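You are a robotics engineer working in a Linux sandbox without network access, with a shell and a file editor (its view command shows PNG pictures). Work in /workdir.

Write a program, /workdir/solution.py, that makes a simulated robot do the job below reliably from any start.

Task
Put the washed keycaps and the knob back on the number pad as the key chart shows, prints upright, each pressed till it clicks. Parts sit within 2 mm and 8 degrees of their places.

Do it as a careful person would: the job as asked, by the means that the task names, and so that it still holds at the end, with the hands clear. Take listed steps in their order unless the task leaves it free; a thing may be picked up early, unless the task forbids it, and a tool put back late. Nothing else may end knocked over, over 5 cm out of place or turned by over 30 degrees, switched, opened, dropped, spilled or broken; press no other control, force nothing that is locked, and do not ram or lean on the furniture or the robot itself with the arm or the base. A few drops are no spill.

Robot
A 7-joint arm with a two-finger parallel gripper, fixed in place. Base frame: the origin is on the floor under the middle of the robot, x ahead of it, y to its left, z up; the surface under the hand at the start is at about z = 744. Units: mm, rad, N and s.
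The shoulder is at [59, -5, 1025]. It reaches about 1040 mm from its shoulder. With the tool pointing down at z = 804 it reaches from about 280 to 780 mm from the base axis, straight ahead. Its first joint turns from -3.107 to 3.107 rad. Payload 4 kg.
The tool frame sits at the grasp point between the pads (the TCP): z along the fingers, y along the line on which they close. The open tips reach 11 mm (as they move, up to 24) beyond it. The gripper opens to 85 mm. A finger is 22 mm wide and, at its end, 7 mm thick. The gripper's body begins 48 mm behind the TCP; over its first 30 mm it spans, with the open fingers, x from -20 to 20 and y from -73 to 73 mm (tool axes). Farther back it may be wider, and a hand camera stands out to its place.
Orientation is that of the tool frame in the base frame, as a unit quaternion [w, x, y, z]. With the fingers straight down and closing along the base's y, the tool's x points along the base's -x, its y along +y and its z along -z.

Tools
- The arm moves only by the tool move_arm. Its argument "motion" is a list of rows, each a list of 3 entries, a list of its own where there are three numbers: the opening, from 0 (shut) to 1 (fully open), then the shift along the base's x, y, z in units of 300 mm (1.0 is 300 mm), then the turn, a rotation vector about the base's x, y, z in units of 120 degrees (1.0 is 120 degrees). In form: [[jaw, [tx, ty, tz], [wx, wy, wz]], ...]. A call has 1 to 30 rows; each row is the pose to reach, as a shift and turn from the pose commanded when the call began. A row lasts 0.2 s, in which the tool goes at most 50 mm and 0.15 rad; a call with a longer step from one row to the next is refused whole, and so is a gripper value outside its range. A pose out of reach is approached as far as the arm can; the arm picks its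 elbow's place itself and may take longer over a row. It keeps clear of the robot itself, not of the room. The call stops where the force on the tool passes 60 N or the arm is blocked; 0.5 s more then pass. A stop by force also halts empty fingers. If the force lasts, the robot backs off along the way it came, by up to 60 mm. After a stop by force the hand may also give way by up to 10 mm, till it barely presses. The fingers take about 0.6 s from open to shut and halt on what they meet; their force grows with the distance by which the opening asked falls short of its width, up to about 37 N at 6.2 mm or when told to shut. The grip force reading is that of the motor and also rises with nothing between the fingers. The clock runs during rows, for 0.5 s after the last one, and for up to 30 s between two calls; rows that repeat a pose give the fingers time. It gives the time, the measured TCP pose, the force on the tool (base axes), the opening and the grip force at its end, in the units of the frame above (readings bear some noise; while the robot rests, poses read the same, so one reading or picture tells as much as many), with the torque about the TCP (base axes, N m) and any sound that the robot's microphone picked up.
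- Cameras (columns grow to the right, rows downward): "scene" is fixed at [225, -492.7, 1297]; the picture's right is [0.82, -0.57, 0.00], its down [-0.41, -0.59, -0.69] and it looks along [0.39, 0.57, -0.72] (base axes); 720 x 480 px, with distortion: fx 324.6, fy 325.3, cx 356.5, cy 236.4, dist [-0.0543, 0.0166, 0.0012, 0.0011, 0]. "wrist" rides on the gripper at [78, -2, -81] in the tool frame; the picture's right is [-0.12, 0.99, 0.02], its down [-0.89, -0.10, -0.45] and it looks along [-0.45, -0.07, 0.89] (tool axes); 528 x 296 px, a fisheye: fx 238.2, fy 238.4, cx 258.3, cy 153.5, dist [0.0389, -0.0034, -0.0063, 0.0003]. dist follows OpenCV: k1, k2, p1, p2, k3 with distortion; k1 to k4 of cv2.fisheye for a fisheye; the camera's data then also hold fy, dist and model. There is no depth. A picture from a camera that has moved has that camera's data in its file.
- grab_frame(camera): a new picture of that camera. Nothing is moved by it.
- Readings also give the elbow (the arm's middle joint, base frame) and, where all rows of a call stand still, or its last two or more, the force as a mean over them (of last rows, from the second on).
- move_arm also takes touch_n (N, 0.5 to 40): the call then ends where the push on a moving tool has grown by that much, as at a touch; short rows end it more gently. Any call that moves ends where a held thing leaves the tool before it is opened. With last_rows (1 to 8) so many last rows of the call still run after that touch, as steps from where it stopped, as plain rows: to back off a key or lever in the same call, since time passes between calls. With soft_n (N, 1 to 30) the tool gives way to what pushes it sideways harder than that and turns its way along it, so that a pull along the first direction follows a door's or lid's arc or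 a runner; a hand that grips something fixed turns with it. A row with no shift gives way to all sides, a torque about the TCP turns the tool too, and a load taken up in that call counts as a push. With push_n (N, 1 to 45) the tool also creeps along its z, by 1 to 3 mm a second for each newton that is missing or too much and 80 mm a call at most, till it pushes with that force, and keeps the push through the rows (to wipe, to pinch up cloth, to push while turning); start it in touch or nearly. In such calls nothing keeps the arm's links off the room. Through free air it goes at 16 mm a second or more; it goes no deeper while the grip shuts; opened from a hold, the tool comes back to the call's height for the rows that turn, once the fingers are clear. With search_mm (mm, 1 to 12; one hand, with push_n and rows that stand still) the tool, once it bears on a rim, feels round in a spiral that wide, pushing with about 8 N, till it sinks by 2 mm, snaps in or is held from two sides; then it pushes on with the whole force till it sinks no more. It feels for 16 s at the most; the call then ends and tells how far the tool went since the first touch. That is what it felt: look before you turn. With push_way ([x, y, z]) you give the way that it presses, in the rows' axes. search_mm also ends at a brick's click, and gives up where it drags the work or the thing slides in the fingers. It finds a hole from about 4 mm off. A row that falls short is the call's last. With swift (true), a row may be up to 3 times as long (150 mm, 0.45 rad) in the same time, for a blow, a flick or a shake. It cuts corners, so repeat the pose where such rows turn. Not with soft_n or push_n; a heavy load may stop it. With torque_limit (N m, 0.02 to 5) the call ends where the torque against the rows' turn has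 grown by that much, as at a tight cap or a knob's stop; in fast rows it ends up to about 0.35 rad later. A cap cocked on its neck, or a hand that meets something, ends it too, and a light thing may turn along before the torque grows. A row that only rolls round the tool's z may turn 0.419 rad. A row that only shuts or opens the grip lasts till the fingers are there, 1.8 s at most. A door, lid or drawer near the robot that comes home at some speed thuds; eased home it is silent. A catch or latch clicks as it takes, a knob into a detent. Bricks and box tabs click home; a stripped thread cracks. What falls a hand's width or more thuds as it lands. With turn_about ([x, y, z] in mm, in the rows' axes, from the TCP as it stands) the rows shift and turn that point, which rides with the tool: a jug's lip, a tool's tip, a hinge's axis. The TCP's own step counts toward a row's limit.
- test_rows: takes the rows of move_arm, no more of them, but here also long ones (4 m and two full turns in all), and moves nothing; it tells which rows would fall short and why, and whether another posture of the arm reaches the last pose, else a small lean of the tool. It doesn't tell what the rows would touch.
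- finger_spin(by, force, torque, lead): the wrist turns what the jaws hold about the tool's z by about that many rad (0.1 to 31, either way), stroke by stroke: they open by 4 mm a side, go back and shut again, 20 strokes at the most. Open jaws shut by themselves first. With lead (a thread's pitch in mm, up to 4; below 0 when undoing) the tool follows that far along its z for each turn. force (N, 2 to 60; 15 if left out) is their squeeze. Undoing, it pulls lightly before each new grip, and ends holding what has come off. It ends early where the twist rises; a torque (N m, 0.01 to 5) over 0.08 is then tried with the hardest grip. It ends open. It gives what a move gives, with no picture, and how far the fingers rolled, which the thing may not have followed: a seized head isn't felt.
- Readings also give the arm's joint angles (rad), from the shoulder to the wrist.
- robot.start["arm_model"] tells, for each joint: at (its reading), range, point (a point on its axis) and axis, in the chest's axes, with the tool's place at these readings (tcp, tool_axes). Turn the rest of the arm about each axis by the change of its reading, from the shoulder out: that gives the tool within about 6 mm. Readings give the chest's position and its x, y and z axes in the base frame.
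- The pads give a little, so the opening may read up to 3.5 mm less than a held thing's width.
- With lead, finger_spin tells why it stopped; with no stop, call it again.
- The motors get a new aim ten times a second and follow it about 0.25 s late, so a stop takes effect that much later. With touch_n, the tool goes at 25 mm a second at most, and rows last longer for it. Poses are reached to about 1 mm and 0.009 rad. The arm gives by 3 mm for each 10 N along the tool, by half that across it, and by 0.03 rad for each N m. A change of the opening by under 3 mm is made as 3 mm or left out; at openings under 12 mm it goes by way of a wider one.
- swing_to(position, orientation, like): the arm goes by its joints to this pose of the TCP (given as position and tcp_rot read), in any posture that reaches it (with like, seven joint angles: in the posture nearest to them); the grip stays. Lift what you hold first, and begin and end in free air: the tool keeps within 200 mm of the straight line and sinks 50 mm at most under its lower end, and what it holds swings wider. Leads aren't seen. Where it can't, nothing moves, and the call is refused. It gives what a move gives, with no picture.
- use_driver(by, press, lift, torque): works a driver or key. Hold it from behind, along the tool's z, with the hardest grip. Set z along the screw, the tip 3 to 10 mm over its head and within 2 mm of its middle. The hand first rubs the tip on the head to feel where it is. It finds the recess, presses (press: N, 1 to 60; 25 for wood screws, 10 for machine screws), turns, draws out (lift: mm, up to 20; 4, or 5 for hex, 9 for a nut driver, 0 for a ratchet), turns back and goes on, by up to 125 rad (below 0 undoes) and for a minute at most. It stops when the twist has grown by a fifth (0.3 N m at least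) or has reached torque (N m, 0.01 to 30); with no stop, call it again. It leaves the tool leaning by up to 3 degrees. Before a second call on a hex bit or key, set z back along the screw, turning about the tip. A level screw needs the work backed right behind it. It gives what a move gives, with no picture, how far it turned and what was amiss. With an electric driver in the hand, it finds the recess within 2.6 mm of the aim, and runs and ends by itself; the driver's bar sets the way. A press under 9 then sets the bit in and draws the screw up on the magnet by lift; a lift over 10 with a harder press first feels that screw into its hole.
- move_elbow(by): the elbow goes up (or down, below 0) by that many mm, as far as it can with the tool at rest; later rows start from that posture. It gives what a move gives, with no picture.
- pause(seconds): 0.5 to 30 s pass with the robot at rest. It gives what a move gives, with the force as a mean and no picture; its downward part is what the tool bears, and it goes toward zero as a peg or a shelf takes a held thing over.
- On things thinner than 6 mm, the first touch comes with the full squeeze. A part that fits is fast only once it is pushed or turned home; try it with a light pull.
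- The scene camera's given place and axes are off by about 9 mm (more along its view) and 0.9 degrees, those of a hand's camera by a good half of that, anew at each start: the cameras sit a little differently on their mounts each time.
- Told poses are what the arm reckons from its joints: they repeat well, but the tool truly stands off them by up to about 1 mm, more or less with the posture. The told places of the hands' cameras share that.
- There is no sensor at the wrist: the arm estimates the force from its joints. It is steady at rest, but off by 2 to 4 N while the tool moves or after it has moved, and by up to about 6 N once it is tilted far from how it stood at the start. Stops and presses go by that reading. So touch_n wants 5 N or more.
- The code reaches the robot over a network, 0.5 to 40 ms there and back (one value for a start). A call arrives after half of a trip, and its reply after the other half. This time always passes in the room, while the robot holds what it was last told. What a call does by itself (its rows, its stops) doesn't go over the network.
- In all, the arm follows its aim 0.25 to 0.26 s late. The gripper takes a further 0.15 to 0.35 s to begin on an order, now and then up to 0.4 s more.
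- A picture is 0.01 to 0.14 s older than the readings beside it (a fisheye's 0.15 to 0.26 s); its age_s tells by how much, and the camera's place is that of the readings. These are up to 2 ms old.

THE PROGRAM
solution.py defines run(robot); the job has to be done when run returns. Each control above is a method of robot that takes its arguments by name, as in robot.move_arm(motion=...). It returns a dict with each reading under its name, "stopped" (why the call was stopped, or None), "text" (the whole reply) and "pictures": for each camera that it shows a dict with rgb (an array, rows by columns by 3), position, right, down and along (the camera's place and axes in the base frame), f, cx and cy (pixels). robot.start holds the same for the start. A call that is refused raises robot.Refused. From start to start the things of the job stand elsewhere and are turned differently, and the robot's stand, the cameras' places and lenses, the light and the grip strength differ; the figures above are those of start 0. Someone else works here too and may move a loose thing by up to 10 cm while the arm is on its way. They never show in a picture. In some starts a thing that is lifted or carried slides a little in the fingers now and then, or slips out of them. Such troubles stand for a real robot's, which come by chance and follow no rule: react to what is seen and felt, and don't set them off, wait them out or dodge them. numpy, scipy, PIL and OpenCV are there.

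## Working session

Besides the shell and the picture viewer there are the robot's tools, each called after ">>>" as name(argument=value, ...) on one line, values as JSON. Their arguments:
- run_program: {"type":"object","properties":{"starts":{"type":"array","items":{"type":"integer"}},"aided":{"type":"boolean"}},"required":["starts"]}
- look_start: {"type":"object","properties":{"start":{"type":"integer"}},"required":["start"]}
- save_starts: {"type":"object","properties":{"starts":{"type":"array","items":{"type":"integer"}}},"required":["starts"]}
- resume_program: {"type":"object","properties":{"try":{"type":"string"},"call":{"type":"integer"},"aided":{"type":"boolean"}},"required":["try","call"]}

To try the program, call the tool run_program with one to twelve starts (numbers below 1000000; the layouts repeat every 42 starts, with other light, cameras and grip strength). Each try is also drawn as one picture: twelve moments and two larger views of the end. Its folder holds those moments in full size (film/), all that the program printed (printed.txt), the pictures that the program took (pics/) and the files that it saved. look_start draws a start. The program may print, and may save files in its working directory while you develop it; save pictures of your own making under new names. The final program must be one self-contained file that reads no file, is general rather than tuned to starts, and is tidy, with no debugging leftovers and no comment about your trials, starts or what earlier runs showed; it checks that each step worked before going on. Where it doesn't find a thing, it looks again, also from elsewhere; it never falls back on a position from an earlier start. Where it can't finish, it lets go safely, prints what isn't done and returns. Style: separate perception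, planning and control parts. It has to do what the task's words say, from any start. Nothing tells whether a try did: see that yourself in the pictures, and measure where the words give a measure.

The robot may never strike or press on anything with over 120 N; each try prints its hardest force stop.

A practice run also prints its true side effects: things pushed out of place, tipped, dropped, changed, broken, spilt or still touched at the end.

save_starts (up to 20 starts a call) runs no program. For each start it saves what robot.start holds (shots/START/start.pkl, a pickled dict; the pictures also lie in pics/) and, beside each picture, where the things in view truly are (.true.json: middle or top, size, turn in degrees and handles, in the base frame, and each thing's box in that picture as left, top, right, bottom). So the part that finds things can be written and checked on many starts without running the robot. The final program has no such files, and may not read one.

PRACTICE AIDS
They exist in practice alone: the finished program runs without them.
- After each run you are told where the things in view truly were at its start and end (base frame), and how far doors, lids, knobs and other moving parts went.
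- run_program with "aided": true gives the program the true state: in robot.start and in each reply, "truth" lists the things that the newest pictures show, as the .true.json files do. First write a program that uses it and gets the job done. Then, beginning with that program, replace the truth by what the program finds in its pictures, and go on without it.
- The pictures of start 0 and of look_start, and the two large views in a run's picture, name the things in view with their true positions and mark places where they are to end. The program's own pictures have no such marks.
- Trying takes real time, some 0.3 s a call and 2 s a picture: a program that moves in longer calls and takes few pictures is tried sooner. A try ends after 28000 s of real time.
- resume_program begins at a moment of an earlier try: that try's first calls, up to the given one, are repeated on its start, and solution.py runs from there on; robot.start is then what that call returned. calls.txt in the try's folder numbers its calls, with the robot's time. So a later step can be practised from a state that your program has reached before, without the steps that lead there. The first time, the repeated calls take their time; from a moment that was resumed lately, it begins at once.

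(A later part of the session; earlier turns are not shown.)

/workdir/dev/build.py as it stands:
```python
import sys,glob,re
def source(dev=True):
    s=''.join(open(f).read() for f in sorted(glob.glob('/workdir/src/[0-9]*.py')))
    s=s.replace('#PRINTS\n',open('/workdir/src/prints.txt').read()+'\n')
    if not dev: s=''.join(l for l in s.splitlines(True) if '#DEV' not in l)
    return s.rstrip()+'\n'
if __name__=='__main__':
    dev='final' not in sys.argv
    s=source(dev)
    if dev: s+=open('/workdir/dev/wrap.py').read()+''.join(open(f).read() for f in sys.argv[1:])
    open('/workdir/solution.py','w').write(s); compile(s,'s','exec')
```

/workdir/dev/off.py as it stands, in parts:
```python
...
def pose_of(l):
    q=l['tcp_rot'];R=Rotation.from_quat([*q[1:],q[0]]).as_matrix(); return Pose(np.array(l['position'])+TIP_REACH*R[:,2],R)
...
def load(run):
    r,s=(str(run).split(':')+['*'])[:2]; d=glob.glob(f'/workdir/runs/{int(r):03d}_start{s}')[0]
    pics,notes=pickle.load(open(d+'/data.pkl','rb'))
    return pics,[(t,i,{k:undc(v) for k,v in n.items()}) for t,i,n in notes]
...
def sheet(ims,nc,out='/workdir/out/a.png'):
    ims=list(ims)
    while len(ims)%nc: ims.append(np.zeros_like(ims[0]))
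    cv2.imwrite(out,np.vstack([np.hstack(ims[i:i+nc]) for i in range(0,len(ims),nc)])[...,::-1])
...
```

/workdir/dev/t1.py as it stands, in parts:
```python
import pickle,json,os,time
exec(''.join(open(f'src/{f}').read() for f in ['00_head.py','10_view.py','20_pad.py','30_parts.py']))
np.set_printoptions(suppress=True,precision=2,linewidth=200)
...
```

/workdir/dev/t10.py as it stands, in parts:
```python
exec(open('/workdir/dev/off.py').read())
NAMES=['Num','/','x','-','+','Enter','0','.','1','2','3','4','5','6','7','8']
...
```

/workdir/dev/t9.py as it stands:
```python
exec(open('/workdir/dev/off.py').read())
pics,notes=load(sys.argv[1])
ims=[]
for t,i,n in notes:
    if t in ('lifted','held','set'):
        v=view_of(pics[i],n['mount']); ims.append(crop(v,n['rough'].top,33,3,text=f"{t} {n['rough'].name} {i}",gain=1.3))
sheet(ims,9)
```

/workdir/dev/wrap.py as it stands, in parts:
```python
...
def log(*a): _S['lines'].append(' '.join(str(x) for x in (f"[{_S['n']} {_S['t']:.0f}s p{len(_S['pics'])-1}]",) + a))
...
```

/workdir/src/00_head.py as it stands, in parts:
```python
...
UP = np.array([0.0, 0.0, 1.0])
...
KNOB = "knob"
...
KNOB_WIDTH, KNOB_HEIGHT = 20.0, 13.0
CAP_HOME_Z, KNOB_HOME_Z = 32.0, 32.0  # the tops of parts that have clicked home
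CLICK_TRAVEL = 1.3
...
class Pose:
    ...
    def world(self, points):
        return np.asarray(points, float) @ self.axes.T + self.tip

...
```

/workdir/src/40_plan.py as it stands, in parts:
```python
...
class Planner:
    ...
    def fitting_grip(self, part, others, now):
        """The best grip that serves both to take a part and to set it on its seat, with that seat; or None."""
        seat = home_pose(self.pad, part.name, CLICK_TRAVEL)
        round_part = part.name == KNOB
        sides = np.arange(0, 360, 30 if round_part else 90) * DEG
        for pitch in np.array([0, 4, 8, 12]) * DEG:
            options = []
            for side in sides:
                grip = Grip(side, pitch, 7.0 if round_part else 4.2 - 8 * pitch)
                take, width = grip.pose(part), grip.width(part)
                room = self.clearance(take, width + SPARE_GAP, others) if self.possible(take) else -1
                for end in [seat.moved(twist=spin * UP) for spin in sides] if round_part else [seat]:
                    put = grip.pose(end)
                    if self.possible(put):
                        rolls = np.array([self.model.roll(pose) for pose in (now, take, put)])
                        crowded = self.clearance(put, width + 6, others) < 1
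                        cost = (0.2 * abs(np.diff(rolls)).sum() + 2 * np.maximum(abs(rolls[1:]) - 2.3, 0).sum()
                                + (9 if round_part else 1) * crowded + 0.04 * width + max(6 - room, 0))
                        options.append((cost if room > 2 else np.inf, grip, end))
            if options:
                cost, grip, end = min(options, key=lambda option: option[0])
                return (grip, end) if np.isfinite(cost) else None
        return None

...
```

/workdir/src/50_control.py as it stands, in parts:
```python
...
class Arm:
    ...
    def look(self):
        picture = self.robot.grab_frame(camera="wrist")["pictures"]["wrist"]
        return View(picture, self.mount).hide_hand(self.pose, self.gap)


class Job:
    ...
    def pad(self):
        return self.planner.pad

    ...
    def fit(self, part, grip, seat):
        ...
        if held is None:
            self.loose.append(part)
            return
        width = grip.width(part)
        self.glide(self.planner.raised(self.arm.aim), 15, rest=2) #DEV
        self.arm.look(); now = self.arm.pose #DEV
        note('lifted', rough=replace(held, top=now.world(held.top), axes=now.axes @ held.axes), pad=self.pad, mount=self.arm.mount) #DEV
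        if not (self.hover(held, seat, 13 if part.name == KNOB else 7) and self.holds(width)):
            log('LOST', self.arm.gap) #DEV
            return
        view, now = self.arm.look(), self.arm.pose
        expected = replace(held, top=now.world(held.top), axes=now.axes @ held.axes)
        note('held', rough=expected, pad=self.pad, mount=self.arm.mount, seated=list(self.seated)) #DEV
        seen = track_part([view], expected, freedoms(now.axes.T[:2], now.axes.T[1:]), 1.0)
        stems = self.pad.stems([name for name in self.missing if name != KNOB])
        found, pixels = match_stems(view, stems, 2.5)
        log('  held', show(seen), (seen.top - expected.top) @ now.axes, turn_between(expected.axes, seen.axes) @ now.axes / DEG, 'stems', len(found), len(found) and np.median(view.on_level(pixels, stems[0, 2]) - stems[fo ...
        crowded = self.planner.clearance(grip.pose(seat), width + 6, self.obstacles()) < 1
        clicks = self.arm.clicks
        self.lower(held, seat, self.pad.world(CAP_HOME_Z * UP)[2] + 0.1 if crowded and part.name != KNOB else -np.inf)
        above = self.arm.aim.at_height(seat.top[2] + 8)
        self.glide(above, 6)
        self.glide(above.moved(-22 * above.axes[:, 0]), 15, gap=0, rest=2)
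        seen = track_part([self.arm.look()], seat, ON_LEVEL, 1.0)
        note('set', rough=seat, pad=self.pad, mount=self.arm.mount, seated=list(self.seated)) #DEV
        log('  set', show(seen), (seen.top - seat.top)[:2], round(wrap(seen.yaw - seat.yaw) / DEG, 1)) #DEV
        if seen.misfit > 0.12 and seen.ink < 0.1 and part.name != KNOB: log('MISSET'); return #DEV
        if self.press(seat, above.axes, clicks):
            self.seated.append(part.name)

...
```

```bash
cd /workdir && cat > dev/ed.py <<'EOF'
def sub(f,a,b):
    s=open(f).read(); assert s.count(a)==1,(f,a,s.count(a)); open(f,'w').write(s.replace(a,b))
def between(f,a,b,new):
    s=open(f).read(); i=s.index(a); j=s.index(b,i) if b else len(s); open(f,'w').write(s[:i]+new+s[j:])
H,V,PD,P,PL,C=['/workdir/src/'+n+'.py' for n in ('00_head','10_view','20_pad','30_parts','40_plan','50_control')]
EOF
python3 - <<'EOF'
exec(open('/workdir/dev/ed.py').read())
sub(PL,'''                        options.append((cost if room > 2 else np.inf, grip, end))
''','''                        hold = replace(grip, depth=2.4) if crowded and not round_part else grip
                        options.append((cost if room > 2 and not (crowded and pitch) else np.inf, hold, end))
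''')
sub(C,"self.pad.world(CAP_HOME_Z * UP)[2] + 0.1 if","self.pad.world(CAP_HOME_Z * UP)[2] - 0.5 if")
sub(C,"if seen.misfit > 0.12 and seen.ink < 0.1 and part.name != KNOB: log('MISSET'); return #DEV","if seen.misfit > 0.12 and seen.ink < 0.05 and part.name not in (KNOB, 'Enter'): log('MISSET'); return #DEV")
sub(C,"            log('LOST', self.arm.gap) #DEV\n","            self.arm.look(); log('LOST', self.arm.gap) #DEV\n")
sub(H,'32.0, 32.0','32.0, 33.0')
EOF
python3 dev/build.py
```

```text
(no output)
```

>>> run_program(starts=[2,3,4,5,8,16,18,26], aided=true)

```text
start 2: the program ran to its end; ended at 582 s after 462 calls; force stops 0; side effects: none; picture: runs/011_start2/film.png
truly, at the start (base frame, mm): keycap middle [721.0, -294.0, 757.0], turned -20.0 degrees; keycap middle [720.0, 58.0, 757.0], turned -7.0 degrees; keycap middle [622.0, -302.0, 757.0], turned 32.0 degrees; keycap middle [566.0, -233.0, 757.0], turned -17.0 degrees; long keycap middle [564.0, -166.0, 757.0], turned -65.0 degrees; long keycap middle [711.0, -182.0, 757.0], turned -91.0 degrees; wide keycap middle [653.0, -254.0, 757.0], turned -150.0 degrees; keycap middle [546.0, -274.0, 757.0], turned 105.0 degrees; keycap middle [601.0, 33.0, 757.0], turned 127.0 degrees; keycap middle [717.0, -233.0, 757.0], turned 74.0 degrees; keycap middle [722.0, 139.0, 757.0], turned -47.0 degrees; keycap middle [683.0, 14.0, 757.0], turned 18.0 degrees; keycap middle [789.0, 38.0, 757.0], turned -51.0 degrees; keycap middle [649.0, 85.0, 757.0], turned -38.0 degrees; keycap middle [648.0, 178.0, 757.0], turned -146.0 degrees; keycap middle [773.0, 7.0, 757.0], turned -115.0 degrees
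truly, at the end (base frame, mm): keycap middle [702.0, -63.0, 778.0], turned -101.0 degrees; keycap middle [698.0, -81.0, 778.0], turned -101.0 degrees; keycap middle [694.0, -99.0, 778.0], turned -101.0 degrees; keycap middle [691.0, -117.0, 778.0], turned -102.0 degrees; long keycap middle [663.0, -112.0, 778.0], turned -101.0 degrees; long keycap middle [627.0, -104.0, 778.0], turned -101.0 degrees; wide keycap middle [653.0, -254.0, 757.0], turned -150.0 degrees; keycap middle [622.0, -84.0, 778.0], turned -101.0 degrees; keycap middle [647.0, -52.0, 778.0], turned -102.0 degrees; keycap middle [644.0, -70.0, 778.0], turned -101.0 degrees; keycap middle [640.0, -88.0, 778.0], turned -102.0 degrees; keycap middle [666.0, -56.0, 778.0], turned -102.0 degrees; keycap middle [662.0, -74.0, 778.0], turned -102.0 degrees; keycap middle [658.0, -92.0, 778.0], turned -102.0 degrees; keycap middle [684.0, -59.0, 778.0], turned -98.0 degrees; keycap middle [680.0, -77.0, 778.0], turned -101.0 degrees
Not done: ['0']
[207 270s p56] GONE 0
[231 302s p62] GONE +
[233 304s p63] GONE Enter
[403 513s p107] GONE 0

start 3: the program ran to its end; ended at 557 s after 437 calls; force stops 0; side effects: none; picture: runs/011_start3/film.png
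truly, at the start (base frame, mm): keycap middle [780.0, -237.0, 745.0], turned 105.0 degrees; keycap middle [641.0, -247.0, 745.0], turned 100.0 degrees; keycap middle [668.0, 20.0, 745.0], turned 18.0 degrees; keycap middle [588.0, 12.0, 745.0], turned 145.0 degrees; long keycap middle [649.0, -168.0, 745.0], turned 42.0 degrees; long keycap middle [730.0, -213.0, 745.0], turned 32.0 degrees; wide keycap middle [792.0, -162.0, 745.0], turned -154.0 degrees; keycap middle [745.0, 55.0, 745.0], turned -43.0 degrees; keycap middle [665.0, 171.0, 745.0], turned -59.0 degrees; keycap middle [772.0, -302.0, 745.0], turned -36.0 degrees; keycap middle [617.0, 93.0, 745.0], turned -149.0 degrees; keycap middle [661.0, -287.0, 745.0], turned 13.0 degrees; keycap middle [698.0, -298.0, 745.0], turned 41.0 degrees; keycap middle [689.0, -168.0, 745.0], turned -66.0 degrees; keycap middle [729.0, 88.0, 745.0], turned -8.0 degrees; keycap middle [592.0, 224.0, 745.0], turned -136.0 degrees
truly, at the end (base frame, mm): keycap middle [714.0, -40.0, 766.0], turned -84.0 degrees; keycap middle [716.0, -59.0, 766.0], turned -84.0 degrees; keycap middle [718.0, -78.0, 766.0], turned -84.0 degrees; keycap middle [720.0, -97.0, 766.0], turned -85.0 degrees; long keycap middle [692.0, -99.0, 766.0], turned -85.0 degrees; long keycap middle [654.0, -103.0, 766.0], turned -84.0 degrees; wide keycap middle [640.0, -57.0, 766.0], turned -85.0 degrees; keycap middle [642.0, -85.0, 766.0], turned -85.0 degrees; keycap middle [658.0, -45.0, 766.0], turned -84.0 degrees; keycap middle [660.0, -64.0, 766.0], turned -85.0 degrees; keycap middle [661.0, -83.0, 766.0], turned -84.0 degrees; keycap middle [677.0, -44.0, 766.0], turned -85.0 degrees; keycap middle [678.0, -63.0, 766.0], turned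 -84.0 degrees; keycap middle [680.0, -81.0, 766.0], turned -84.0 degrees; keycap middle [696.0, -42.0, 766.0], turned -84.0 degrees; keycap middle [697.0, -61.0, 766.0], turned -85.0 degrees
Not done: []
[50 72s p19] GONE Num
[52 73s p20] GONE Num

start 4: the program ran to its end; ended at 572 s after 449 calls; force stops 0; side effects: none; picture: runs/011_start4/film.png
truly, at the start (base frame, mm): keycap middle [121.0, -666.0, 758.0], turned -93.0 degrees; keycap middle [383.0, -527.0, 758.0], turned -86.0 degrees; keycap middle [103.0, -583.0, 758.0], turned -142.0 degrees; keycap middle [217.0, -581.0, 758.0], turned 133.0 degrees; long keycap middle [220.0, -657.0, 758.0], turned 149.0 degrees; long keycap middle [146.0, -613.0, 758.0], turned -79.0 degrees; wide keycap middle [172.0, -504.0, 758.0], turned -65.0 degrees; keycap middle [496.0, -493.0, 758.0], turned 17.0 degrees; keycap middle [454.0, -619.0, 758.0], turned 168.0 degrees; keycap middle [389.0, -456.0, 758.0], turned 122.0 degrees; keycap middle [463.0, -539.0, 758.0], turned -107.0 degrees; keycap middle [518.0, -429.0, 758.0], turned 26.0 degrees; keycap middle [170.0, -674.0, 758.0], turned -63.0 degrees; keycap middle [422.0, -482.0, 758.0], turned 14.0 degrees; keycap middle [413.0, -589.0, 758.0], turned 160.0 degrees; keycap middle [88.0, -528.0, 758.0], turned -130.0 degrees
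truly, at the end (base frame, mm): keycap middle [326.0, -581.0, 778.0], turned -167.0 degrees; keycap middle [308.0, -585.0, 778.0], turned -167.0 degrees; keycap middle [290.0, -589.0, 778.0], turned -168.0 degrees; keycap middle [272.0, -593.0, 778.0], turned -168.0 degrees; long keycap middle [266.0, -566.0, 778.0], turned -167.0 degrees; long keycap middle [258.0, -530.0, 778.0], turned -169.0 degrees; wide keycap middle [301.0, -511.0, 778.0], turned -168.0 degrees; keycap middle [274.0, -517.0, 778.0], turned -168.0 degrees; keycap middle [314.0, -527.0, 778.0], turned -167.0 degrees; keycap middle [296.0, -531.0, 778.0], turned -165.0 degrees; keycap middle [278.0, -535.0, 778.0], turned -168.0 degrees; keycap middle [318.0, -545.0, 778.0], turned -168.0 degrees; keycap middle [300.0, -549.0, 778.0], turned -168.0 degrees; keycap middle [282.0, -553.0, 778.0], turned -168.0 degrees; keycap middle [322.0, -563.0, 778.0], turned -166.0 degrees; keycap middle [304.0, -567.0, 778.0], turned -167.0 degrees
Not done: []
[415 526s p106] GONE knob

start 5: the program ran to its end; ended at 527 s after 431 calls; force stops 0; side effects: none; picture: runs/011_start5/film.png
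truly, at the start (base frame, mm): keycap middle [205.0, -475.0, 756.0], turned -109.0 degrees; keycap middle [-92.0, -694.0, 756.0], turned 66.0 degrees; keycap middle [-45.0, -512.0, 756.0], turned 61.0 degrees; keycap middle [212.0, -576.0, 756.0], turned -156.0 degrees; long keycap middle [11.0, -524.0, 756.0], turned 8.0 degrees; long keycap middle [-6.0, -665.0, 756.0], turned 69.0 degrees; wide keycap middle [-66.0, -611.0, 756.0], turned 18.0 degrees; keycap middle [294.0, -545.0, 756.0], turned -70.0 degrees; keycap middle [221.0, -619.0, 756.0], turned -6.0 degrees; keycap middle [286.0, -467.0, 756.0], turned -106.0 degrees; keycap middle [-104.0, -548.0, 756.0], turned 89.0 degrees; keycap middle [-51.0, -683.0, 756.0], turned 84.0 degrees; keycap middle [276.0, -638.0, 756.0], turned -153.0 degrees; keycap middle [7.0, -588.0, 756.0], turned -81.0 degrees; keycap middle [255.0, -486.0, 756.0], turned -175.0 degrees; keycap middle [-131.0, -592.0, 756.0], turned -178.0 degrees
truly, at the end (base frame, mm): 
Not done: ['Enter']
[257 322s p69] STOPPED stopped in row 6: the held thing left the tool; the commanded pose is now the
[258 322s p70] LOST 10.0

start 8: the program ran to its end; ended at 620 s after 509 calls; force stops 0; side effects: none; picture: runs/011_start8/film.png
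truly, at the start (base frame, mm): keycap middle [625.0, 211.0, 752.0], turned 43.0 degrees; keycap middle [733.0, 2.0, 752.0], turned -56.0 degrees; keycap middle [807.0, -128.0, 752.0], turned 5.0 degrees; keycap middle [709.0, 179.0, 752.0], turned -122.0 degrees; long keycap middle [779.0, 11.0, 752.0], turned 102.0 degrees; long keycap middle [659.0, 1.0, 752.0], turned 171.0 degrees; wide keycap middle [723.0, -46.0, 752.0], turned -140.0 degrees; keycap middle [610.0, 317.0, 752.0], turned -83.0 degrees; keycap middle [762.0, 186.0, 752.0], turned 7.0 degrees; keycap middle [697.0, 279.0, 752.0], turned -165.0 degrees; keycap middle [726.0, 239.0, 752.0], turned -62.0 degrees; keycap middle [651.0, -116.0, 752.0], turned 156.0 degrees; keycap middle [651.0, -68.0, 752.0], turned 26.0 degrees; keycap middle [632.0, 158.0, 752.0], turned -95.0 degrees; keycap middle [699.0, 226.0, 752.0], turned -147.0 degrees; keycap middle [809.0, -56.0, 752.0], turned 6.0 degrees
truly, at the end (base frame, mm): keycap middle [731.0, 123.0, 772.0], turned -82.0 degrees; keycap middle [733.0, 105.0, 772.0], turned -82.0 degrees; keycap middle [735.0, 87.0, 772.0], turned -82.0 degrees; keycap middle [738.0, 69.0, 772.0], turned -82.0 degrees; long keycap middle [769.0, 9.0, 752.0], turned 102.0 degrees; long keycap middle [676.0, 61.0, 772.0], turned -82.0 degrees; wide keycap middle [661.0, 104.0, 772.0], turned -83.0 degrees; keycap middle [665.0, 78.0, 772.0], turned -82.0 degrees; keycap middle [678.0, 115.0, 772.0], turned -82.0 degrees; keycap middle [680.0, 98.0, 772.0], turned -82.0 degrees; keycap middle [682.0, 80.0, 772.0], turned -83.0 degrees; keycap middle [695.0, 118.0, 772.0], turned -83.0 degrees; keycap middle [698.0, 100.0, 772.0], turned -82.0 degrees; keycap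 middle [700.0, 82.0, 772.0], turned -82.0 degrees; keycap middle [713.0, 120.0, 772.0], turned -82.0 degrees; keycap middle [715.0, 102.0, 772.0], turned -83.0 degrees
Not done: ['+']

start 16: the program ran to its end; ended at 489 s after 398 calls; force stops 0; side effects: none; picture: runs/011_start16/film.png
truly, at the start (base frame, mm): keycap middle [578.0, 143.0, 746.0], turned -103.0 degrees; keycap middle [655.0, 188.0, 746.0], turned 103.0 degrees; keycap middle [597.0, -134.0, 746.0], turned -142.0 degrees; keycap middle [620.0, 132.0, 746.0], turned 32.0 degrees; long keycap middle [642.0, -108.0, 746.0], turned 49.0 degrees; long keycap middle [719.0, -45.0, 746.0], turned 46.0 degrees; wide keycap middle [611.0, -48.0, 746.0], turned -70.0 degrees; keycap middle [540.0, 163.0, 746.0], turned 58.0 degrees; keycap middle [607.0, -188.0, 746.0], turned 160.0 degrees; keycap middle [610.0, 183.0, 746.0], turned 77.0 degrees; keycap middle [561.0, 220.0, 746.0], turned 168.0 degrees; keycap middle [603.0, 237.0, 746.0], turned 59.0 degrees; keycap middle [684.0, 165.0, 746.0], turned 123.0 degrees; keycap middle [676.0, -67.0, 746.0], turned -113.0 degrees; keycap middle [739.0, -137.0, 746.0], turned -90.0 degrees; keycap middle [668.0, -176.0, 746.0], turned 5.0 degrees
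truly, at the end (base frame, mm): keycap middle [665.0, 68.0, 766.0], turned -81.0 degrees; keycap middle [668.0, 50.0, 766.0], turned -81.0 degrees; keycap middle [671.0, 32.0, 766.0], turned -81.0 degrees; keycap middle [674.0, 15.0, 766.0], turned -81.0 degrees; long keycap middle [647.0, 10.0, 766.0], turned -81.0 degrees; long keycap middle [612.0, 5.0, 766.0], turned -80.0 degrees; wide keycap middle [596.0, 47.0, 766.0], turned -81.0 degrees; keycap middle [600.0, 21.0, 766.0], turned -81.0 degrees; keycap middle [612.0, 59.0, 766.0], turned -81.0 degrees; keycap middle [615.0, 41.0, 766.0], turned -78.0 degrees; keycap middle [618.0, 24.0, 766.0], turned -81.0 degrees; keycap middle [630.0, 62.0, 766.0], turned -81.0 degrees; keycap middle [633.0, 44.0, 766.0], turned -81.0 degrees; keycap middle [636.0, 27.0, 766.0], turned -81.0 degrees; keycap middle [648.0, 65.0, 766.0], turned -81.0 degrees; keycap middle [651.0, 47.0, 766.0], turned -82.0 degrees
Not done: []

start 18: the program ran to its end; ended at 550 s after 454 calls; force stops 0; side effects: none; picture: runs/011_start18/film.png
truly, at the start (base frame, mm): keycap middle [592.0, 310.0, 751.0], turned -35.0 degrees; keycap middle [577.0, -63.0, 751.0], turned -132.0 degrees; keycap middle [568.0, 399.0, 751.0], turned -125.0 degrees; keycap middle [725.0, -24.0, 751.0], turned 10.0 degrees; long keycap middle [649.0, -68.0, 751.0], turned 43.0 degrees; long keycap middle [739.0, 11.0, 751.0], turned 82.0 degrees; wide keycap middle [579.0, -15.0, 751.0], turned 175.0 degrees; keycap middle [645.0, 3.0, 751.0], turned 68.0 degrees; keycap middle [572.0, 203.0, 751.0], turned 14.0 degrees; keycap middle [750.0, -90.0, 751.0], turned -53.0 degrees; keycap middle [602.0, 274.0, 751.0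], turned -119.0 degrees; keycap middle [609.0, 205.0, 751.0], turned 126.0 degrees; keycap middle [682.0, 196.0, 751.0], turned 97.0 degrees; keycap middle [544.0, 232.0, 751.0], turned -40.0 degrees; keycap middle [678.0, -116.0, 751.0], turned -51.0 degrees; keycap middle [675.0, 269.0, 751.0], turned -26.0 degrees
truly, at the end (base frame, mm): keycap middle [664.0, 133.0, 771.0], turned -83.0 degrees; keycap middle [666.0, 115.0, 771.0], turned -82.0 degrees; keycap middle [669.0, 96.0, 771.0], turned -83.0 degrees; keycap middle [671.0, 78.0, 771.0], turned -83.0 degrees; long keycap middle [643.0, 75.0, 771.0], turned -83.0 degrees; long keycap middle [607.0, 70.0, 771.0], turned -83.0 degrees; wide keycap middle [592.0, 115.0, 771.0], turned -83.0 degrees; keycap middle [595.0, 87.0, 771.0], turned -83.0 degrees; keycap middle [609.0, 126.0, 771.0], turned -83.0 degrees; keycap middle [611.0, 108.0, 771.0], turned -83.0 degrees; keycap middle [611.0, 132.0, 782.0], turned -92.0 degrees; keycap middle [627.0, 129.0, 771.0], turned -83.0 degrees; keycap middle [630.0, 110.0, 771.0], turned -83.0 degrees; keycap middle [632.0, 92.0, 771.0], turned -84.0 degrees; keycap middle [646.0, 131.0, 771.0], turned -83.0 degrees; keycap middle [648.0, 113.0, 771.0], turned -83.0 degrees
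Not done: ['3']
[90 114s p29] GONE x
[375 459s p97] STOPPED stopped in row 7: the held thing left the tool; the commanded pose is now the
[376 459s p98] LOST 12.0

start 26: the program ran to its end; ended at 533 s after 430 calls; force stops 0; side effects: none; picture: runs/011_start26/film.png
truly, at the start (base frame, mm): keycap middle [689.0, -144.0, 753.0], turned -133.0 degrees; keycap middle [703.0, 77.0, 753.0], turned -29.0 degrees; keycap middle [688.0, 108.0, 753.0], turned -47.0 degrees; keycap middle [548.0, 235.0, 753.0], turned -132.0 degrees; long keycap middle [613.0, -138.0, 753.0], turned 2.0 degrees; long keycap middle [693.0, -224.0, 753.0], turned -112.0 degrees; wide keycap middle [732.0, -118.0, 753.0], turned 141.0 degrees; keycap middle [639.0, 67.0, 753.0], turned -104.0 degrees; keycap middle [637.0, -248.0, 753.0], turned -151.0 degrees; keycap middle [734.0, -191.0, 753.0], turned -11.0 degrees; keycap middle [613.0, 153.0, 753.0], turned 44.0 degrees; keycap middle [771.0, -256.0, 753.0], turned -158.0 degrees; keycap middle [677.0, -261.0, 753.0], turned -160.0 degrees; keycap middle [564.0, 80.0, 753.0], turned 157.0 degrees; keycap middle [703.0, 188.0, 753.0], turned -48.0 degrees; keycap middle [649.0, 103.0, 753.0], turned 64.0 degrees
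truly, at the end (base frame, mm): keycap middle [682.0, -15.0, 774.0], turned -82.0 degrees; keycap middle [684.0, -34.0, 774.0], turned -82.0 degrees; keycap middle [687.0, -52.0, 774.0], turned -82.0 degrees; keycap middle [689.0, -70.0, 774.0], turned -82.0 degrees; long keycap middle [662.0, -74.0, 774.0], turned -82.0 degrees; long keycap middle [625.0, -79.0, 774.0], turned -82.0 degrees; wide keycap middle [609.0, -35.0, 774.0], turned -84.0 degrees; keycap middle [613.0, -62.0, 774.0], turned -82.0 degrees; keycap middle [626.0, -23.0, 774.0], turned -82.0 degrees; keycap middle [629.0, -41.0, 774.0], turned -82.0 degrees; keycap middle [632.0, -60.0, 774.0], turned -82.0 degrees; keycap middle [645.0, -20.0, 774.0], turned -82.0 degrees; keycap middle [647.0, -39.0, 774.0], turned -81.0 degrees; keycap middle [650.0, -57.0, 774.0], turned -81.0 degrees; keycap middle [663.0, -18.0, 774.0], turned -82.0 degrees; keycap middle [666.0, -36.0, 774.0], turned -82.0 degrees
Not done: []
[196 253s p54] GONE 0
```

```bash
cd /workdir; c() { sed -E 's/\[[-0-9.]+, [-0-9., ]+\]//' | cut -c1-${1:-170}; }; for r in runs/011*; do echo == $r; grep -E "calib|touch|cpu" $r/log.txt | tail -3 | c; done; for s in 5 18; do echo == $s; grep -B4 -A2 LOST runs/011_start$s/log.txt | c; grep survey runs/011_start$s/log.txt | tail -2| c; done; echo == 2; grep -E "GONE|survey" runs/011_start2/log.txt | c 330; echo == 8; grep -A3 "inspect +" runs/011_start8/log.txt | head -14 | c; grep -B2 -A1 GONE runs/011_start{3,4,18,26}/log.txt | c
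```

```text
== runs/011_start16
[37 54s p16] touch 1.254159021723808 [-2.8 -1.5 11.3]
[38 56s p16] calib 11 [634.   34.8 742.7] -81.15 0.9373 [ 3.8 -0.1 -7.7] [-0.6  0.2  0.1] res 0.97 0.48
[398 489s p107] cpu 16
== runs/011_start18
[37 50s p16] touch 1.2312721815803798 [-2.6 -2.2 10. ]
[38 52s p16] calib 11 [630.8 101.2 746.5] -83.11 0.9678 [-2.4 -0.4  4.1] [-0.3  0.4  0.4] res 1.17 0.51
[454 550s p125] cpu 20
== runs/011_start2
[37 50s p16] touch 1.5678464579181082 [-3.4  1.3 11. ]
[38 52s p16] calib 11 [659.5 -83.  753.5] -101.47 0.9687 [-1.8  3.2  2. ] [-0.5  0.1 -0.1] res 1.11 0.76
[462 582s p126] cpu 23
== runs/011_start26
[37 53s p16] touch 1.7650372660179983 [-1.6 -1.3 11.7]
[38 55s p16] calib 11 [648.2 -48.4 749. ] -82.08 0.9733 [ 3.  -0.1 -7.1] [-0.3  0.4 -0.4] res 1.31 0.68
[430 533s p116] cpu 20
== runs/011_start3
[37 52s p16] touch 1.2299004040449972 [-2.9 -1.7  9.5]
[38 54s p16] calib 11 [679.7 -71.7 741.2] -84.42 1.0006 [-1.  -0.2  1.3] [ 0.1 -0.   0.2] res 0.96 0.49
[437 557s p115] cpu 18
== runs/011_start4
[37 49s p16] touch 1.3141244951250428 [-2.6  2.1  8.3]
[38 50s p16] calib 11 [ 291.6 -550.8  754.8] -167.79 0.965 [ 3.  -1.9  4.1] [ 0.  -0.3 -0.6] res 1.27 0.43
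[449 572s p118] cpu 19
== runs/011_start5
[37 50s p16] touch 1.6324275385129567 [-0.8  2.2 10.7]
[38 51s p16] calib 11 [  93.3 -565.2  752.2] -172.3 0.958 [-2.5  1.2 -0.7] [-0.4  0.2 -0.7] res 1.02 0.64
[431 527s p118] cpu 19
== runs/011_start8
[37 50s p16] touch 1.6346995339279147 [-4.7 -2.5  9.6]
[38 51s p16] calib 11 [698.2  91.8 748.5] -82.3 0.9381 [  3.3  -0.  -11.8] [-0.2 -0.3 -0.6] res 1.05 0.67
[509 620s p138] cpu 22
== 5
[250 314s p67] inspect Enter Enter m0.02 i0.53 T[-0.2  0.2  1.5] -0 0 moved [ 0.1  0.4 -0. ] [('Enter', -180, 0.17), ('+', 180, 0.44)]
[252 315s p68]   take 90 0 roll -105 Enter m0.03 i0.53 T[-0.2  0.2  1.6] 0 0 [-0.   0.   0.2] 
[254 318s p68]   gap 14.7 14.5 18.3
[257 322s p69] STOPPED stopped in row 6: the held thing left the tool; the commanded pose is now the measured one [] 
[258 322s p70] LOST 10.0
[260 324s p71] inspect 7 7 m0.03 i1.58 T[ 0.2 -0.4  1.5] -0 0 moved [ 0.5  0.2 -0. ] [('2', 1, 1.08), ('/', 180, 1.16)]
[262 327s p72]   take 0 0 roll -107 7 m0.04 i1.49 T[ 0.1 -0.3  2.4] 0 0 [-0.2  0.   0.9] 
[416 508s p111] survey 1 lacks ['Enter'] +:0.11/0.21
[429 524s p117] survey 1 lacks ['Enter'] +:0.10/0.27
== 18
[368 451s p95] inspect 3 3 m0.02 i1.68 T[ 0.2 -0.9  0.8] -0 0 moved [-0.1 -0.8 -0. ] [('8', 0, 0.82), ('2', 0, 0.99)]
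[370 453s p96]   take 90 0 roll -56 3 m0.03 i1.61 T[ 0.3 -0.9  1.6] 0 0 [ 0.2 -0.1  0.8] 
[372 456s p96]   gap 14.9 14.4 16.4
[375 459s p97] STOPPED stopped in row 7: the held thing left the tool; the commanded pose is now the measured one [] 
[376 459s p98] LOST 12.0
[378 462s p99] inspect knob knob m0.04 i0.00 moved [-1.4 -0.8 -0. ] [('9', -70, 0.95), ('.', -70, 0.96)]
[380 464s p100]   take 30 0 roll 3 knob m0.02 i0.00 [-2.1 -1.4 -2.8] 
[416 504s p113] survey 1 lacks ['3'] x:0.03/1.44
[451 544s p124] survey 0 lacks ['3'] 
== 2
[35 45s p16] survey 18 lacks [] 3:0.03/1.78 /:0.03/1.56 4:0.04/1.38 6:0.04/1.38 0:0.02/1.72 9:0.05/1.20 7:0.04/1.19 .:0.02/1.16 x:0.03/1.40 Enter:0.02/0.67 -:0.02/1.02 +:0.02/1.07 5:0.06/1.25 1:0.03/1.32 Num:0.11/0.60 8:0.04/1.33 knob:0.02/0.00 2:0.03/1.45
[207 270s p56] GONE 0
[231 302s p62] GONE +
[233 304s p63] GONE Enter
[401 509s p106] survey 3 lacks [] 0:0.03/1.82 Enter:0.02/0.54 +:0.02/1.15
[403 513s p107] GONE 0
[405 515s p108] GONE +
[439 553s p119] survey 2 lacks [] 0:0.02/1.95 +:0.02/1.22
[441 557s p120] GONE 0
== 8
[236 291s p64] inspect + + m0.02 i1.37 T[ 0.2 -0.3  1.7] 0 0 moved [ 0.8 -1.  -0. ] [('+', 180, 0.59), ('Enter', 180, 1.14)]
[238 293s p65]   take 180 0 roll -79 + m0.03 i1.26 T[ 0.1 -0.5  2.9] 0 0 [-0.1 -0.2  1.2] 
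[240 296s p65]   gap 32.3 28.8 0.1
[243 298s p66] inspect + + m0.02 i1.65 T[-0.2 -0.1  1.7] 0 0 moved [-1.4  0.2  0. ] [('+', -180, 1.05), ('Enter', 180, 1.42)]
[245 300s p67]   take 180 0 roll -79 + m0.02 i1.46 T[-0.2 -0.1  1.4] 0 0 [ 0.   0.  -0.2] 
[247 303s p67]   gap 32.3 28.8 0.1
[250 306s p68] inspect + + m0.02 i1.55 T[-0.2  0.6  1.7] 0 0 moved [-1.  -0.3  0. ] [('+', 180, 0.78), ('Enter', 180, 1.33)]
[252 308s p69]   take 180 0 roll -79 + m0.02 i1.41 T[-0.3  0.6  1.6] 0 0 [-0.  -0.  -0.1] 
[254 310s p69]   gap 32.3 28.8 0.2
[257 313s p70] inspect + + m0.01 i1.73 T[-0.3  0.3  1.7] 0 0 moved [-1.  -0.3  0. ] [('+', 180, 0.99), ('Enter', 180, 1.49)]
[259 315s p71]   take 180 0 roll -78 + m0.02 i1.48 T[-0.3  0.2  1.8] 0 0 [-0.1 -0.1  0.1] 
[261 318s p71]   gap 32.3 28.8 0.1
[264 321s p72] inspect + + m0.02 i1.30 T[-0.2 -0.2  1.7] 0 0 moved [-1.9 -0.5  0. ] [('+', 180, 0.47), ('Enter', 180, 1.07)]
[266 323s p73]   take 180 0 roll -78 + m0.03 i1.33 T[-0.1 -0.4  2.9] 0 0 [ 0.1 -0.2  1.3] 
runs/011_start3/log.txt-[44 63s p18]   gap 16.2 16.3 18.8
runs/011_start3/log.txt-[46 67s p18]   lower [ 0.2 -0.1  1. ] top over 0.0 [-1.1 -0.6  1.8] 16.3
runs/011_start3/log.txt:[50 72s p19] GONE Num
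runs/011_start3/log.txt:[52 73s p20] GONE Num
runs/011_start3/log.txt-[54 76s p21] inspect Num Num m0.02 i1.30 T[ 0.8 -0.8  1.7] 0 0 moved [ 0.1 -0.5  0. ] [('Num', 180, 0.66), ('/', 90, 1.01)]
--
runs/011_start4/log.txt-[409 518s p105]   gap 19.3 19.2 17.4
runs/011_start4/log.txt-[411 522s p105]   lower [ 0.5 -0.3  1.2] top over 0.2 [ 0.9 -0.6  1.6] 19.2
runs/011_start4/log.txt:[415 526s p106] GONE knob
runs/011_start4/log.txt-[427 540s p112] survey 1 lacks [] knob:0.02/0.00
--
runs/011_start18/log.txt-[85 108s p28]   take 180 0 roll 17 x m0.03 i1.39 [0.2 0.6 3.4] 
runs/011_start18/log.txt-[87 111s p28]   gap 15.4 12.0 0.5
runs/011_start18/log.txt:[90 114s p29] GONE x
runs/011_start18/log.txt-[92 118s p30] inspect - - m0.03 i1.24 T[0.4 1.2 0.8] -1 0 moved [ 0.3  0.6 -0. ] [('4', 90, 1.0), ('3', 90, 1.02)]
--
runs/011_start26/log.txt-[189 242s p53]   set 6 m0.24 i0.42 T[-0.6  0.2  1.1] 2 0 [-0.1  0.8] 2.6
runs/011_start26/log.txt-[193 248s p53]   press -0.4 22.0 [ 2.8 -1.5 21.2] [-0.1 -0.1 -2. ] after -1.6 True
runs/011_start26/log.txt:[196 253s p54] GONE 0
runs/011_start26/log.txt-[198 256s p55] inspect . . m0.01 i1.55 T[-1.2 -1.3  1.3] 0 0 moved [-0.2 -0.7 -0. ] [('1', 180, 1.34), ('1', 0, 1.36)]
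```

```bash
cd /workdir && for r in runs/011*; do echo $r; grep -o "top over [-0-9.]*" $r/log.txt | awk '{printf "%s ",$3}'; echo;  grep -o "  gap [-0-9. ]*" $r/log.txt | awk '{printf "%.1f/%.0f ",$3-$2,$4}'; echo; grep " press" $r/log.txt | awk '{printf "%s ",$6}'; echo; done; cat > dev/t11.py <<'EOF'
exec(open('/workdir/dev/off.py').read())
ims=[]
for a in sys.argv[3:]:
    run,idx=a.split('=');pics,notes=load(run)
    for i in map(int,idx.split(',')):
        im=cv2.resize(pics[i][0]['rgb'],None,fx=float(sys.argv[1]),fy=float(sys.argv[1]),interpolation=cv2.INTER_CUBIC); cv2.putText(im,f'{run} {i}',(3,15),0,.6,(255,0,255),2); ims.append(im)
sheet(ims,int(sys.argv[2]))
EOF
python3 dev/t11.py 1.2 3 11:5=69,70,118 11:18=97,98,125 11:2=56,62 11:26=54 11:3=19 11:4=106 11:18=29
```

```text
runs/011_start16
0.1 -0.1 0.2 0.2 0.0 0.1 -0.1 -0.2 -0.1 0.6 1.0 0.8 0.9 1.3 1.2 1.2 1.6 -1.2 
0.1/23 0.1/23 0.1/22 -0.2/18 -0.2/17 -0.2/17 -0.2/18 -0.2/17 -0.2/17 -0.6/16 -0.4/18 -0.4/18 -0.7/16 -0.4/18 -0.4/18 -0.4/18 -0.4/17 0.0/23 
14.0 14.0 14.0 14.0 14.0 14.0 14.0 14.0 14.0 14.0 14.0 14.0 14.0 14.0 14.0 14.0 14.0 14.0 
runs/011_start18
-0.1 0.4 0.1 -0.1 0.4 0.6 1.6 0.1 1.6 0.4 2.2 1.4 1.5 2.3 1.6 -1.1 1.6 
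-0.2/22 0.3/24 -3.4/0 0.3/23 0.3/23 0.3/22 0.3/23 0.3/23 0.3/24 -0.2/17 -0.5/14 -0.2/18 -0.5/15 -0.2/17 -0.2/18 -0.5/17 -0.5/16 -0.2/20 -0.5/20 
29.0 29.0 29.0 29.0 22.0 36.0 29.0 29.0 36.0 29.0 29.0 29.0 22.0 29.0 22.0 22.0 29.0 
runs/011_start2
0.1 -0.0 -0.1 0.3 -0.2 -0.2 0.1 -0.2 0.1 0.1 0.6 1.6 0.8 1.5 1.4 1.8 -0.2 -0.7 1.8 1.5 
0.0/21 0.1/18 -0.3/17 -0.3/18 -0.3/18 0.1/19 -0.5/18 0.1/18 0.1/18 -0.3/18 -0.9/17 -0.5/18 -0.5/18 -0.5/18 -0.1/18 -0.1/18 -0.3/18 -0.3/17 -0.5/18 -0.1/18 
36.0 36.0 36.0 36.0 29.0 36.0 36.0 36.0 36.0 36.0 29.0 36.0 36.0 36.0 29.0 36.0 29.0 
runs/011_start26
-0.0 0.1 -0.1 -0.0 -0.1 -0.1 0.3 -0.2 -0.1 1.0 1.4 0.3 1.6 1.6 0.4 0.8 1.5 -0.9 1.0 
0.1/18 0.1/18 -0.3/18 0.1/19 -0.2/14 -0.3/17 0.1/17 0.1/20 0.1/19 -0.6/13 -0.6/13 -0.6/12 -0.2/14 -0.2/13 -0.2/13 -0.6/18 -0.6/12 -0.3/16 -0.6/19 
22.0 22.0 22.0 22.0 22.0 22.0 22.0 29.0 22.0 22.0 14.0 14.0 22.0 22.0 29.0 22.0 14.0 22.0 
runs/011_start3
0.0 -0.2 -0.3 -0.3 -0.4 -0.3 -0.3 1.5 -0.1 -0.2 -0.5 1.7 1.2 1.5 1.1 1.1 1.4 -0.1 1.5 1.2 -0.6 
0.1/19 -0.3/18 -0.3/18 -0.3/18 -0.3/24 -0.3/19 -0.3/18 -0.2/20 0.4/25 -0.3/20 -0.3/18 -0.6/19 -0.6/19 -0.6/19 -0.6/18 -0.6/18 -0.6/19 0.4/26 -0.6/16 -0.6/19 -0.1/25 
29.0 22.0 14.0 22.0 22.0 22.0 29.0 29.0 22.0 22.0 22.0 22.0 22.0 22.0 29.0 29.0 22.0 14.0 
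runs/011_start4
-0.1 -0.3 0.0 0.2 -0.4 1.3 -0.3 -0.4 0.4 1.5 0.5 1.0 1.8 1.4 0.3 1.2 0.8 1.2 0.2 -0.8 
-0.3/18 -0.3/18 -0.3/17 0.2/18 -0.3/18 -0.4/18 0.2/18 -0.3/17 -0.5/17 -0.4/17 -0.9/18 -0.9/17 0.1/17 -0.4/18 0.1/18 -0.4/19 -0.4/17 -0.4/18 -0.1/17 -0.6/18 
36.0 36.0 36.0 36.0 36.0 36.0 36.0 36.0 29.0 29.0 36.0 36.0 36.0 29.0 36.0 36.0 36.0 29.0 
runs/011_start5
-0.1 1.1 0.3 -0.0 1.8 -0.1 0.6 -0.1 1.7 0.6 1.7 1.6 1.6 1.6 1.4 0.8 -1.4 
0.2/18 -0.2/19 -0.1/18 -0.1/18 -0.1/18 -0.1/18 -0.1/18 -0.1/18 -0.1/18 -0.5/17 -0.2/18 -0.2/17 -0.2/18 -0.2/17 -0.2/18 -0.2/17 -0.7/19 -0.4/17 
22.0 22.0 14.0 14.0 29.0 29.0 22.0 22.0 22.0 22.0 29.0 22.0 22.0 29.0 22.0 22.0 14.0 
runs/011_start8
-0.5 -0.5 -0.2 0.5 -0.5 -0.1 -0.5 0.5 -0.1 0.3 0.8 1.4 -0.3 0.9 1.6 0.1 1.6 0.6 1.1 0.0 -0.9 
-0.3/15 -0.3/14 -0.1/18 -0.3/17 0.2/21 -0.3/14 -0.3/16 -0.3/16 0.2/20 0.2/21 -3.5/0 -3.5/0 -3.5/0 -3.5/0 -3.5/0 -3.5/0 -3.5/0 -3.5/0 -0.8/22 -0.1/16 0.3/19 -0.3/20 -0.3/16 0.1/15 -0.3/16 -0.8/13 -0.8/15 -0.1/14 -0.3/13 
36.0 36.0 29.0 29.0 29.0 36.0 36.0 36.0 36.0 36.0 29.0 29.0 36.0 36.0 36.0 36.0 29.0 
```

View /workdir/out/a.png

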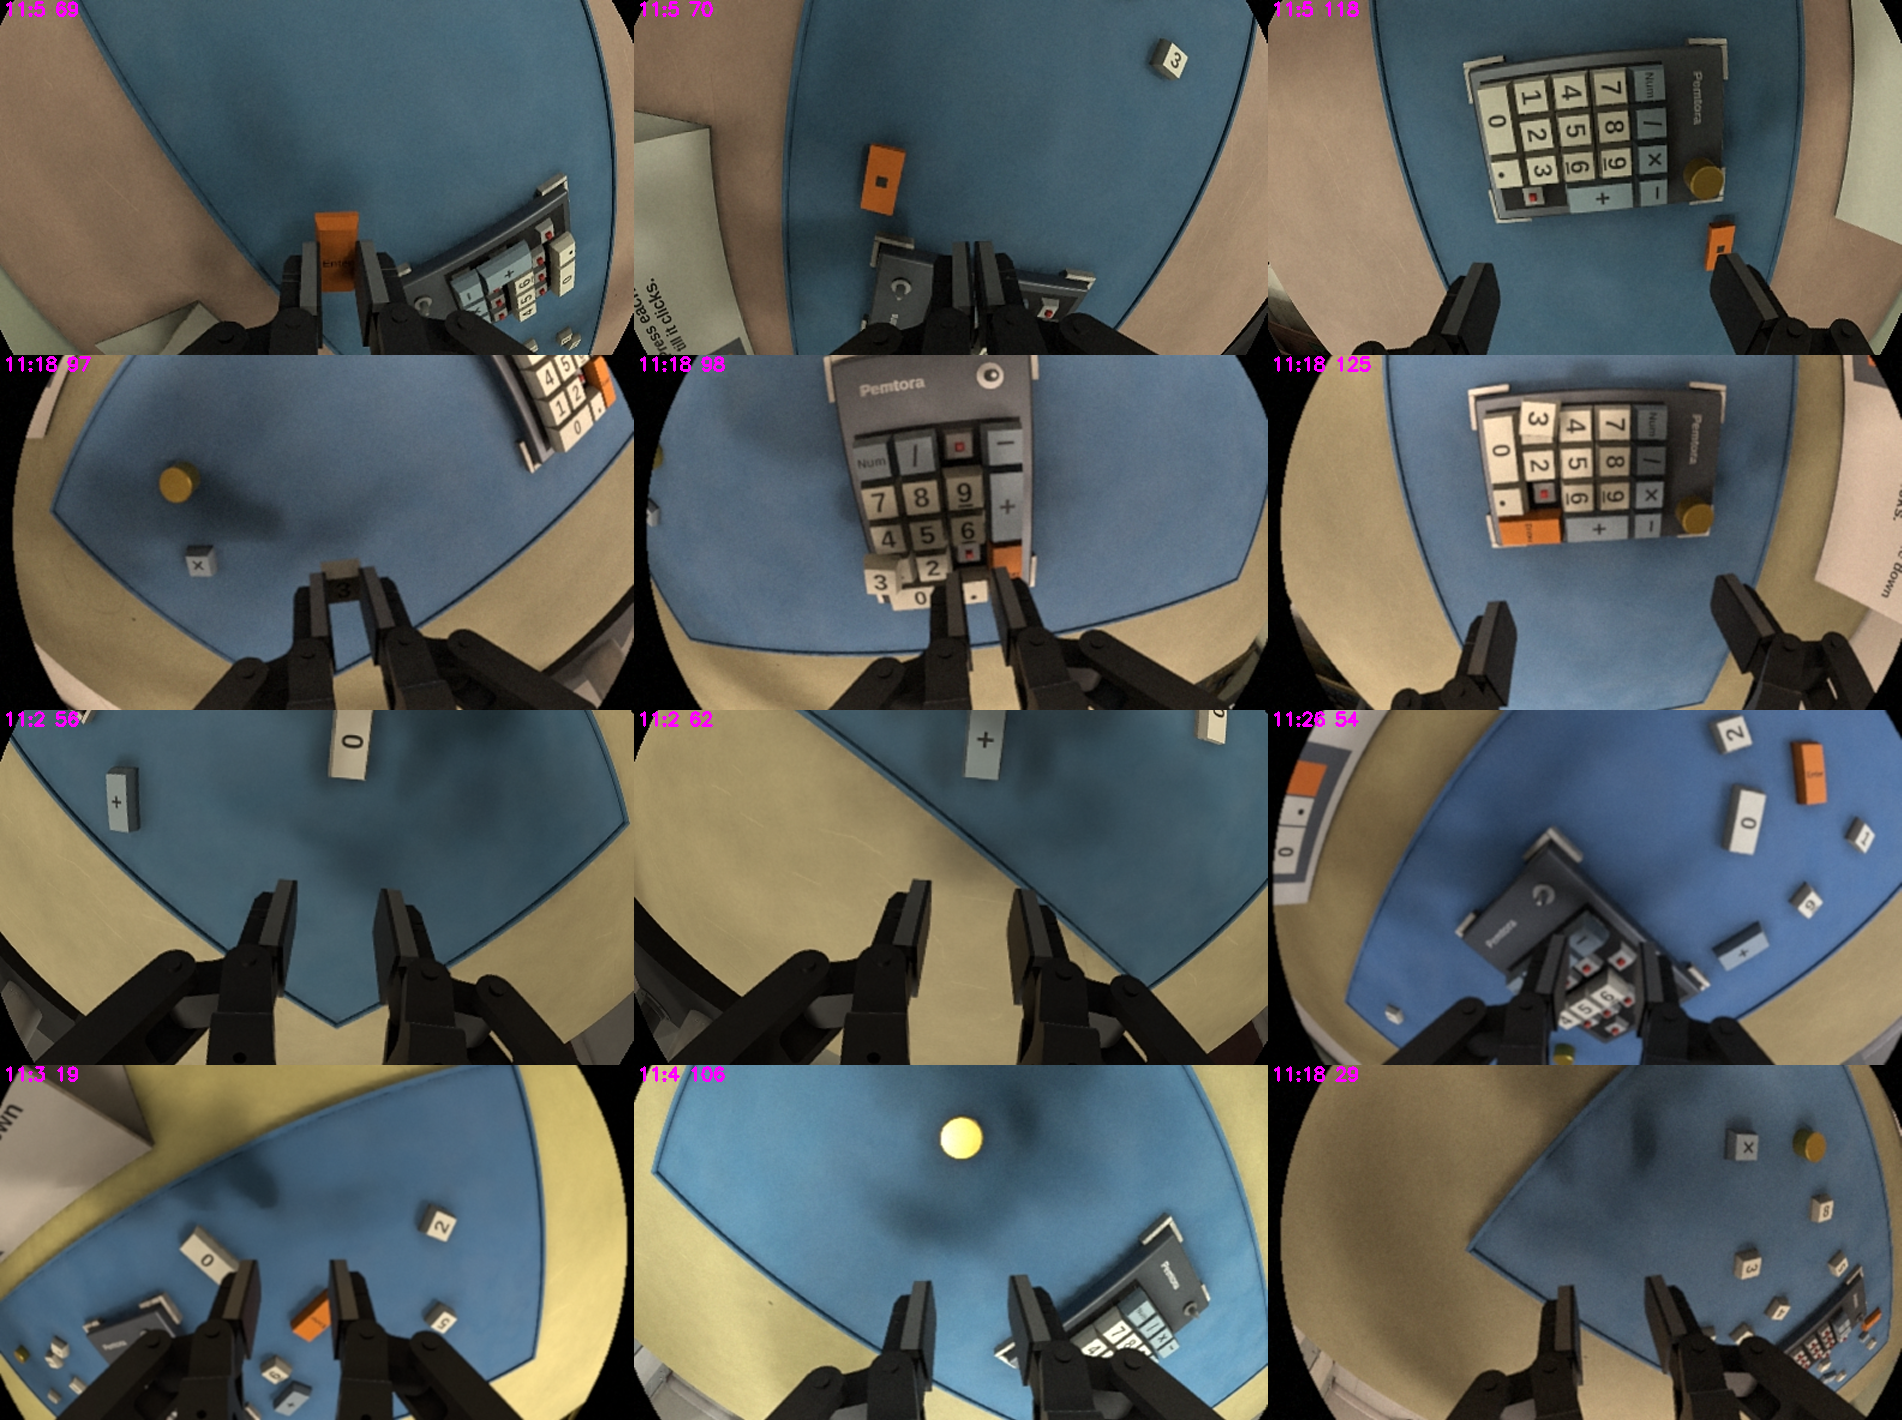

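```bash
cd /workdir && cat > dev/t12.py <<'EOF'
exec(open('/workdir/dev/off.py').read())
for run in sys.argv[1:]:
  pics,notes=load(run); out=[]
  for t,i,n in notes:
    if t in ('lifted','held') and pics[i][2]:
        r=n['rough']; now=pose_of(pics[i][1])
        tr=min(pics[i][2],key=lambda t:np.linalg.norm(t['centre']-r.middle)); d=(tr['centre']-r.middle)
        if np.linalg.norm(d)>10: continue
        out.append((t,r.name,d,tr['tilt'],now))
  m=np.median([o[2] for o in out],0)
  print(run,m,' | '.join(f"{t} {n} {((d-m)@now.axes).round(1)} {tl}" for t,n,d,tl,now in out if abs(d-m).max()>1.15 or tl>1))
EOF
python3 dev/t12.py 10:0 10:1 11:{2,3,4,5,8,16,18,26}; python3 dev/t9.py 11:5
```

```text
10:0 [ 0.19 -0.67 -0.11] held + [-1.2  0.4  0.3] 0
10:1 [-0.15 -0.6  -1.26] held / [1.3 0.1 0.5] 0
11:2 [ 0.11  0.15 -1.32] held 2 [-1.2  0.1 -0.1] 0
11:3 [-0.38 -0.15 -1.1 ] lifted 5 [ 1.2  0.6 -0.4] 0 | held 5 [1.5 0.1 0.4] 0
11:4 [-0.62 -0.1  -1.9 ] lifted 2 [ 0.1  0.2 -0.3] 2 | held 2 [-0.1 -0.1  0.1] 2
11:5 [-0.   -0.1  -1.16] held 4 [-0.4  0.5  1.9] 0 | held . [-0.6 -0.5  1.7] 0
11:8 [ 0.19 -0.56 -1.45] lifted / [ 0.2 -0.1 -0.1] 2 | held / [0.1 0.1 0.2] 2 | lifted - [ 0.1 -0.3 -1.2] 0
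11:16 [ 0.03  0.67 -1.85] 
11:18 [-0.01 -0.16 -1.12] held 0 [-0.1  0.2  2. ] 0
11:26 [ 0.53  0.59 -1.1 ] held 1 [ 0.5  0.6 -0.4] 2
```

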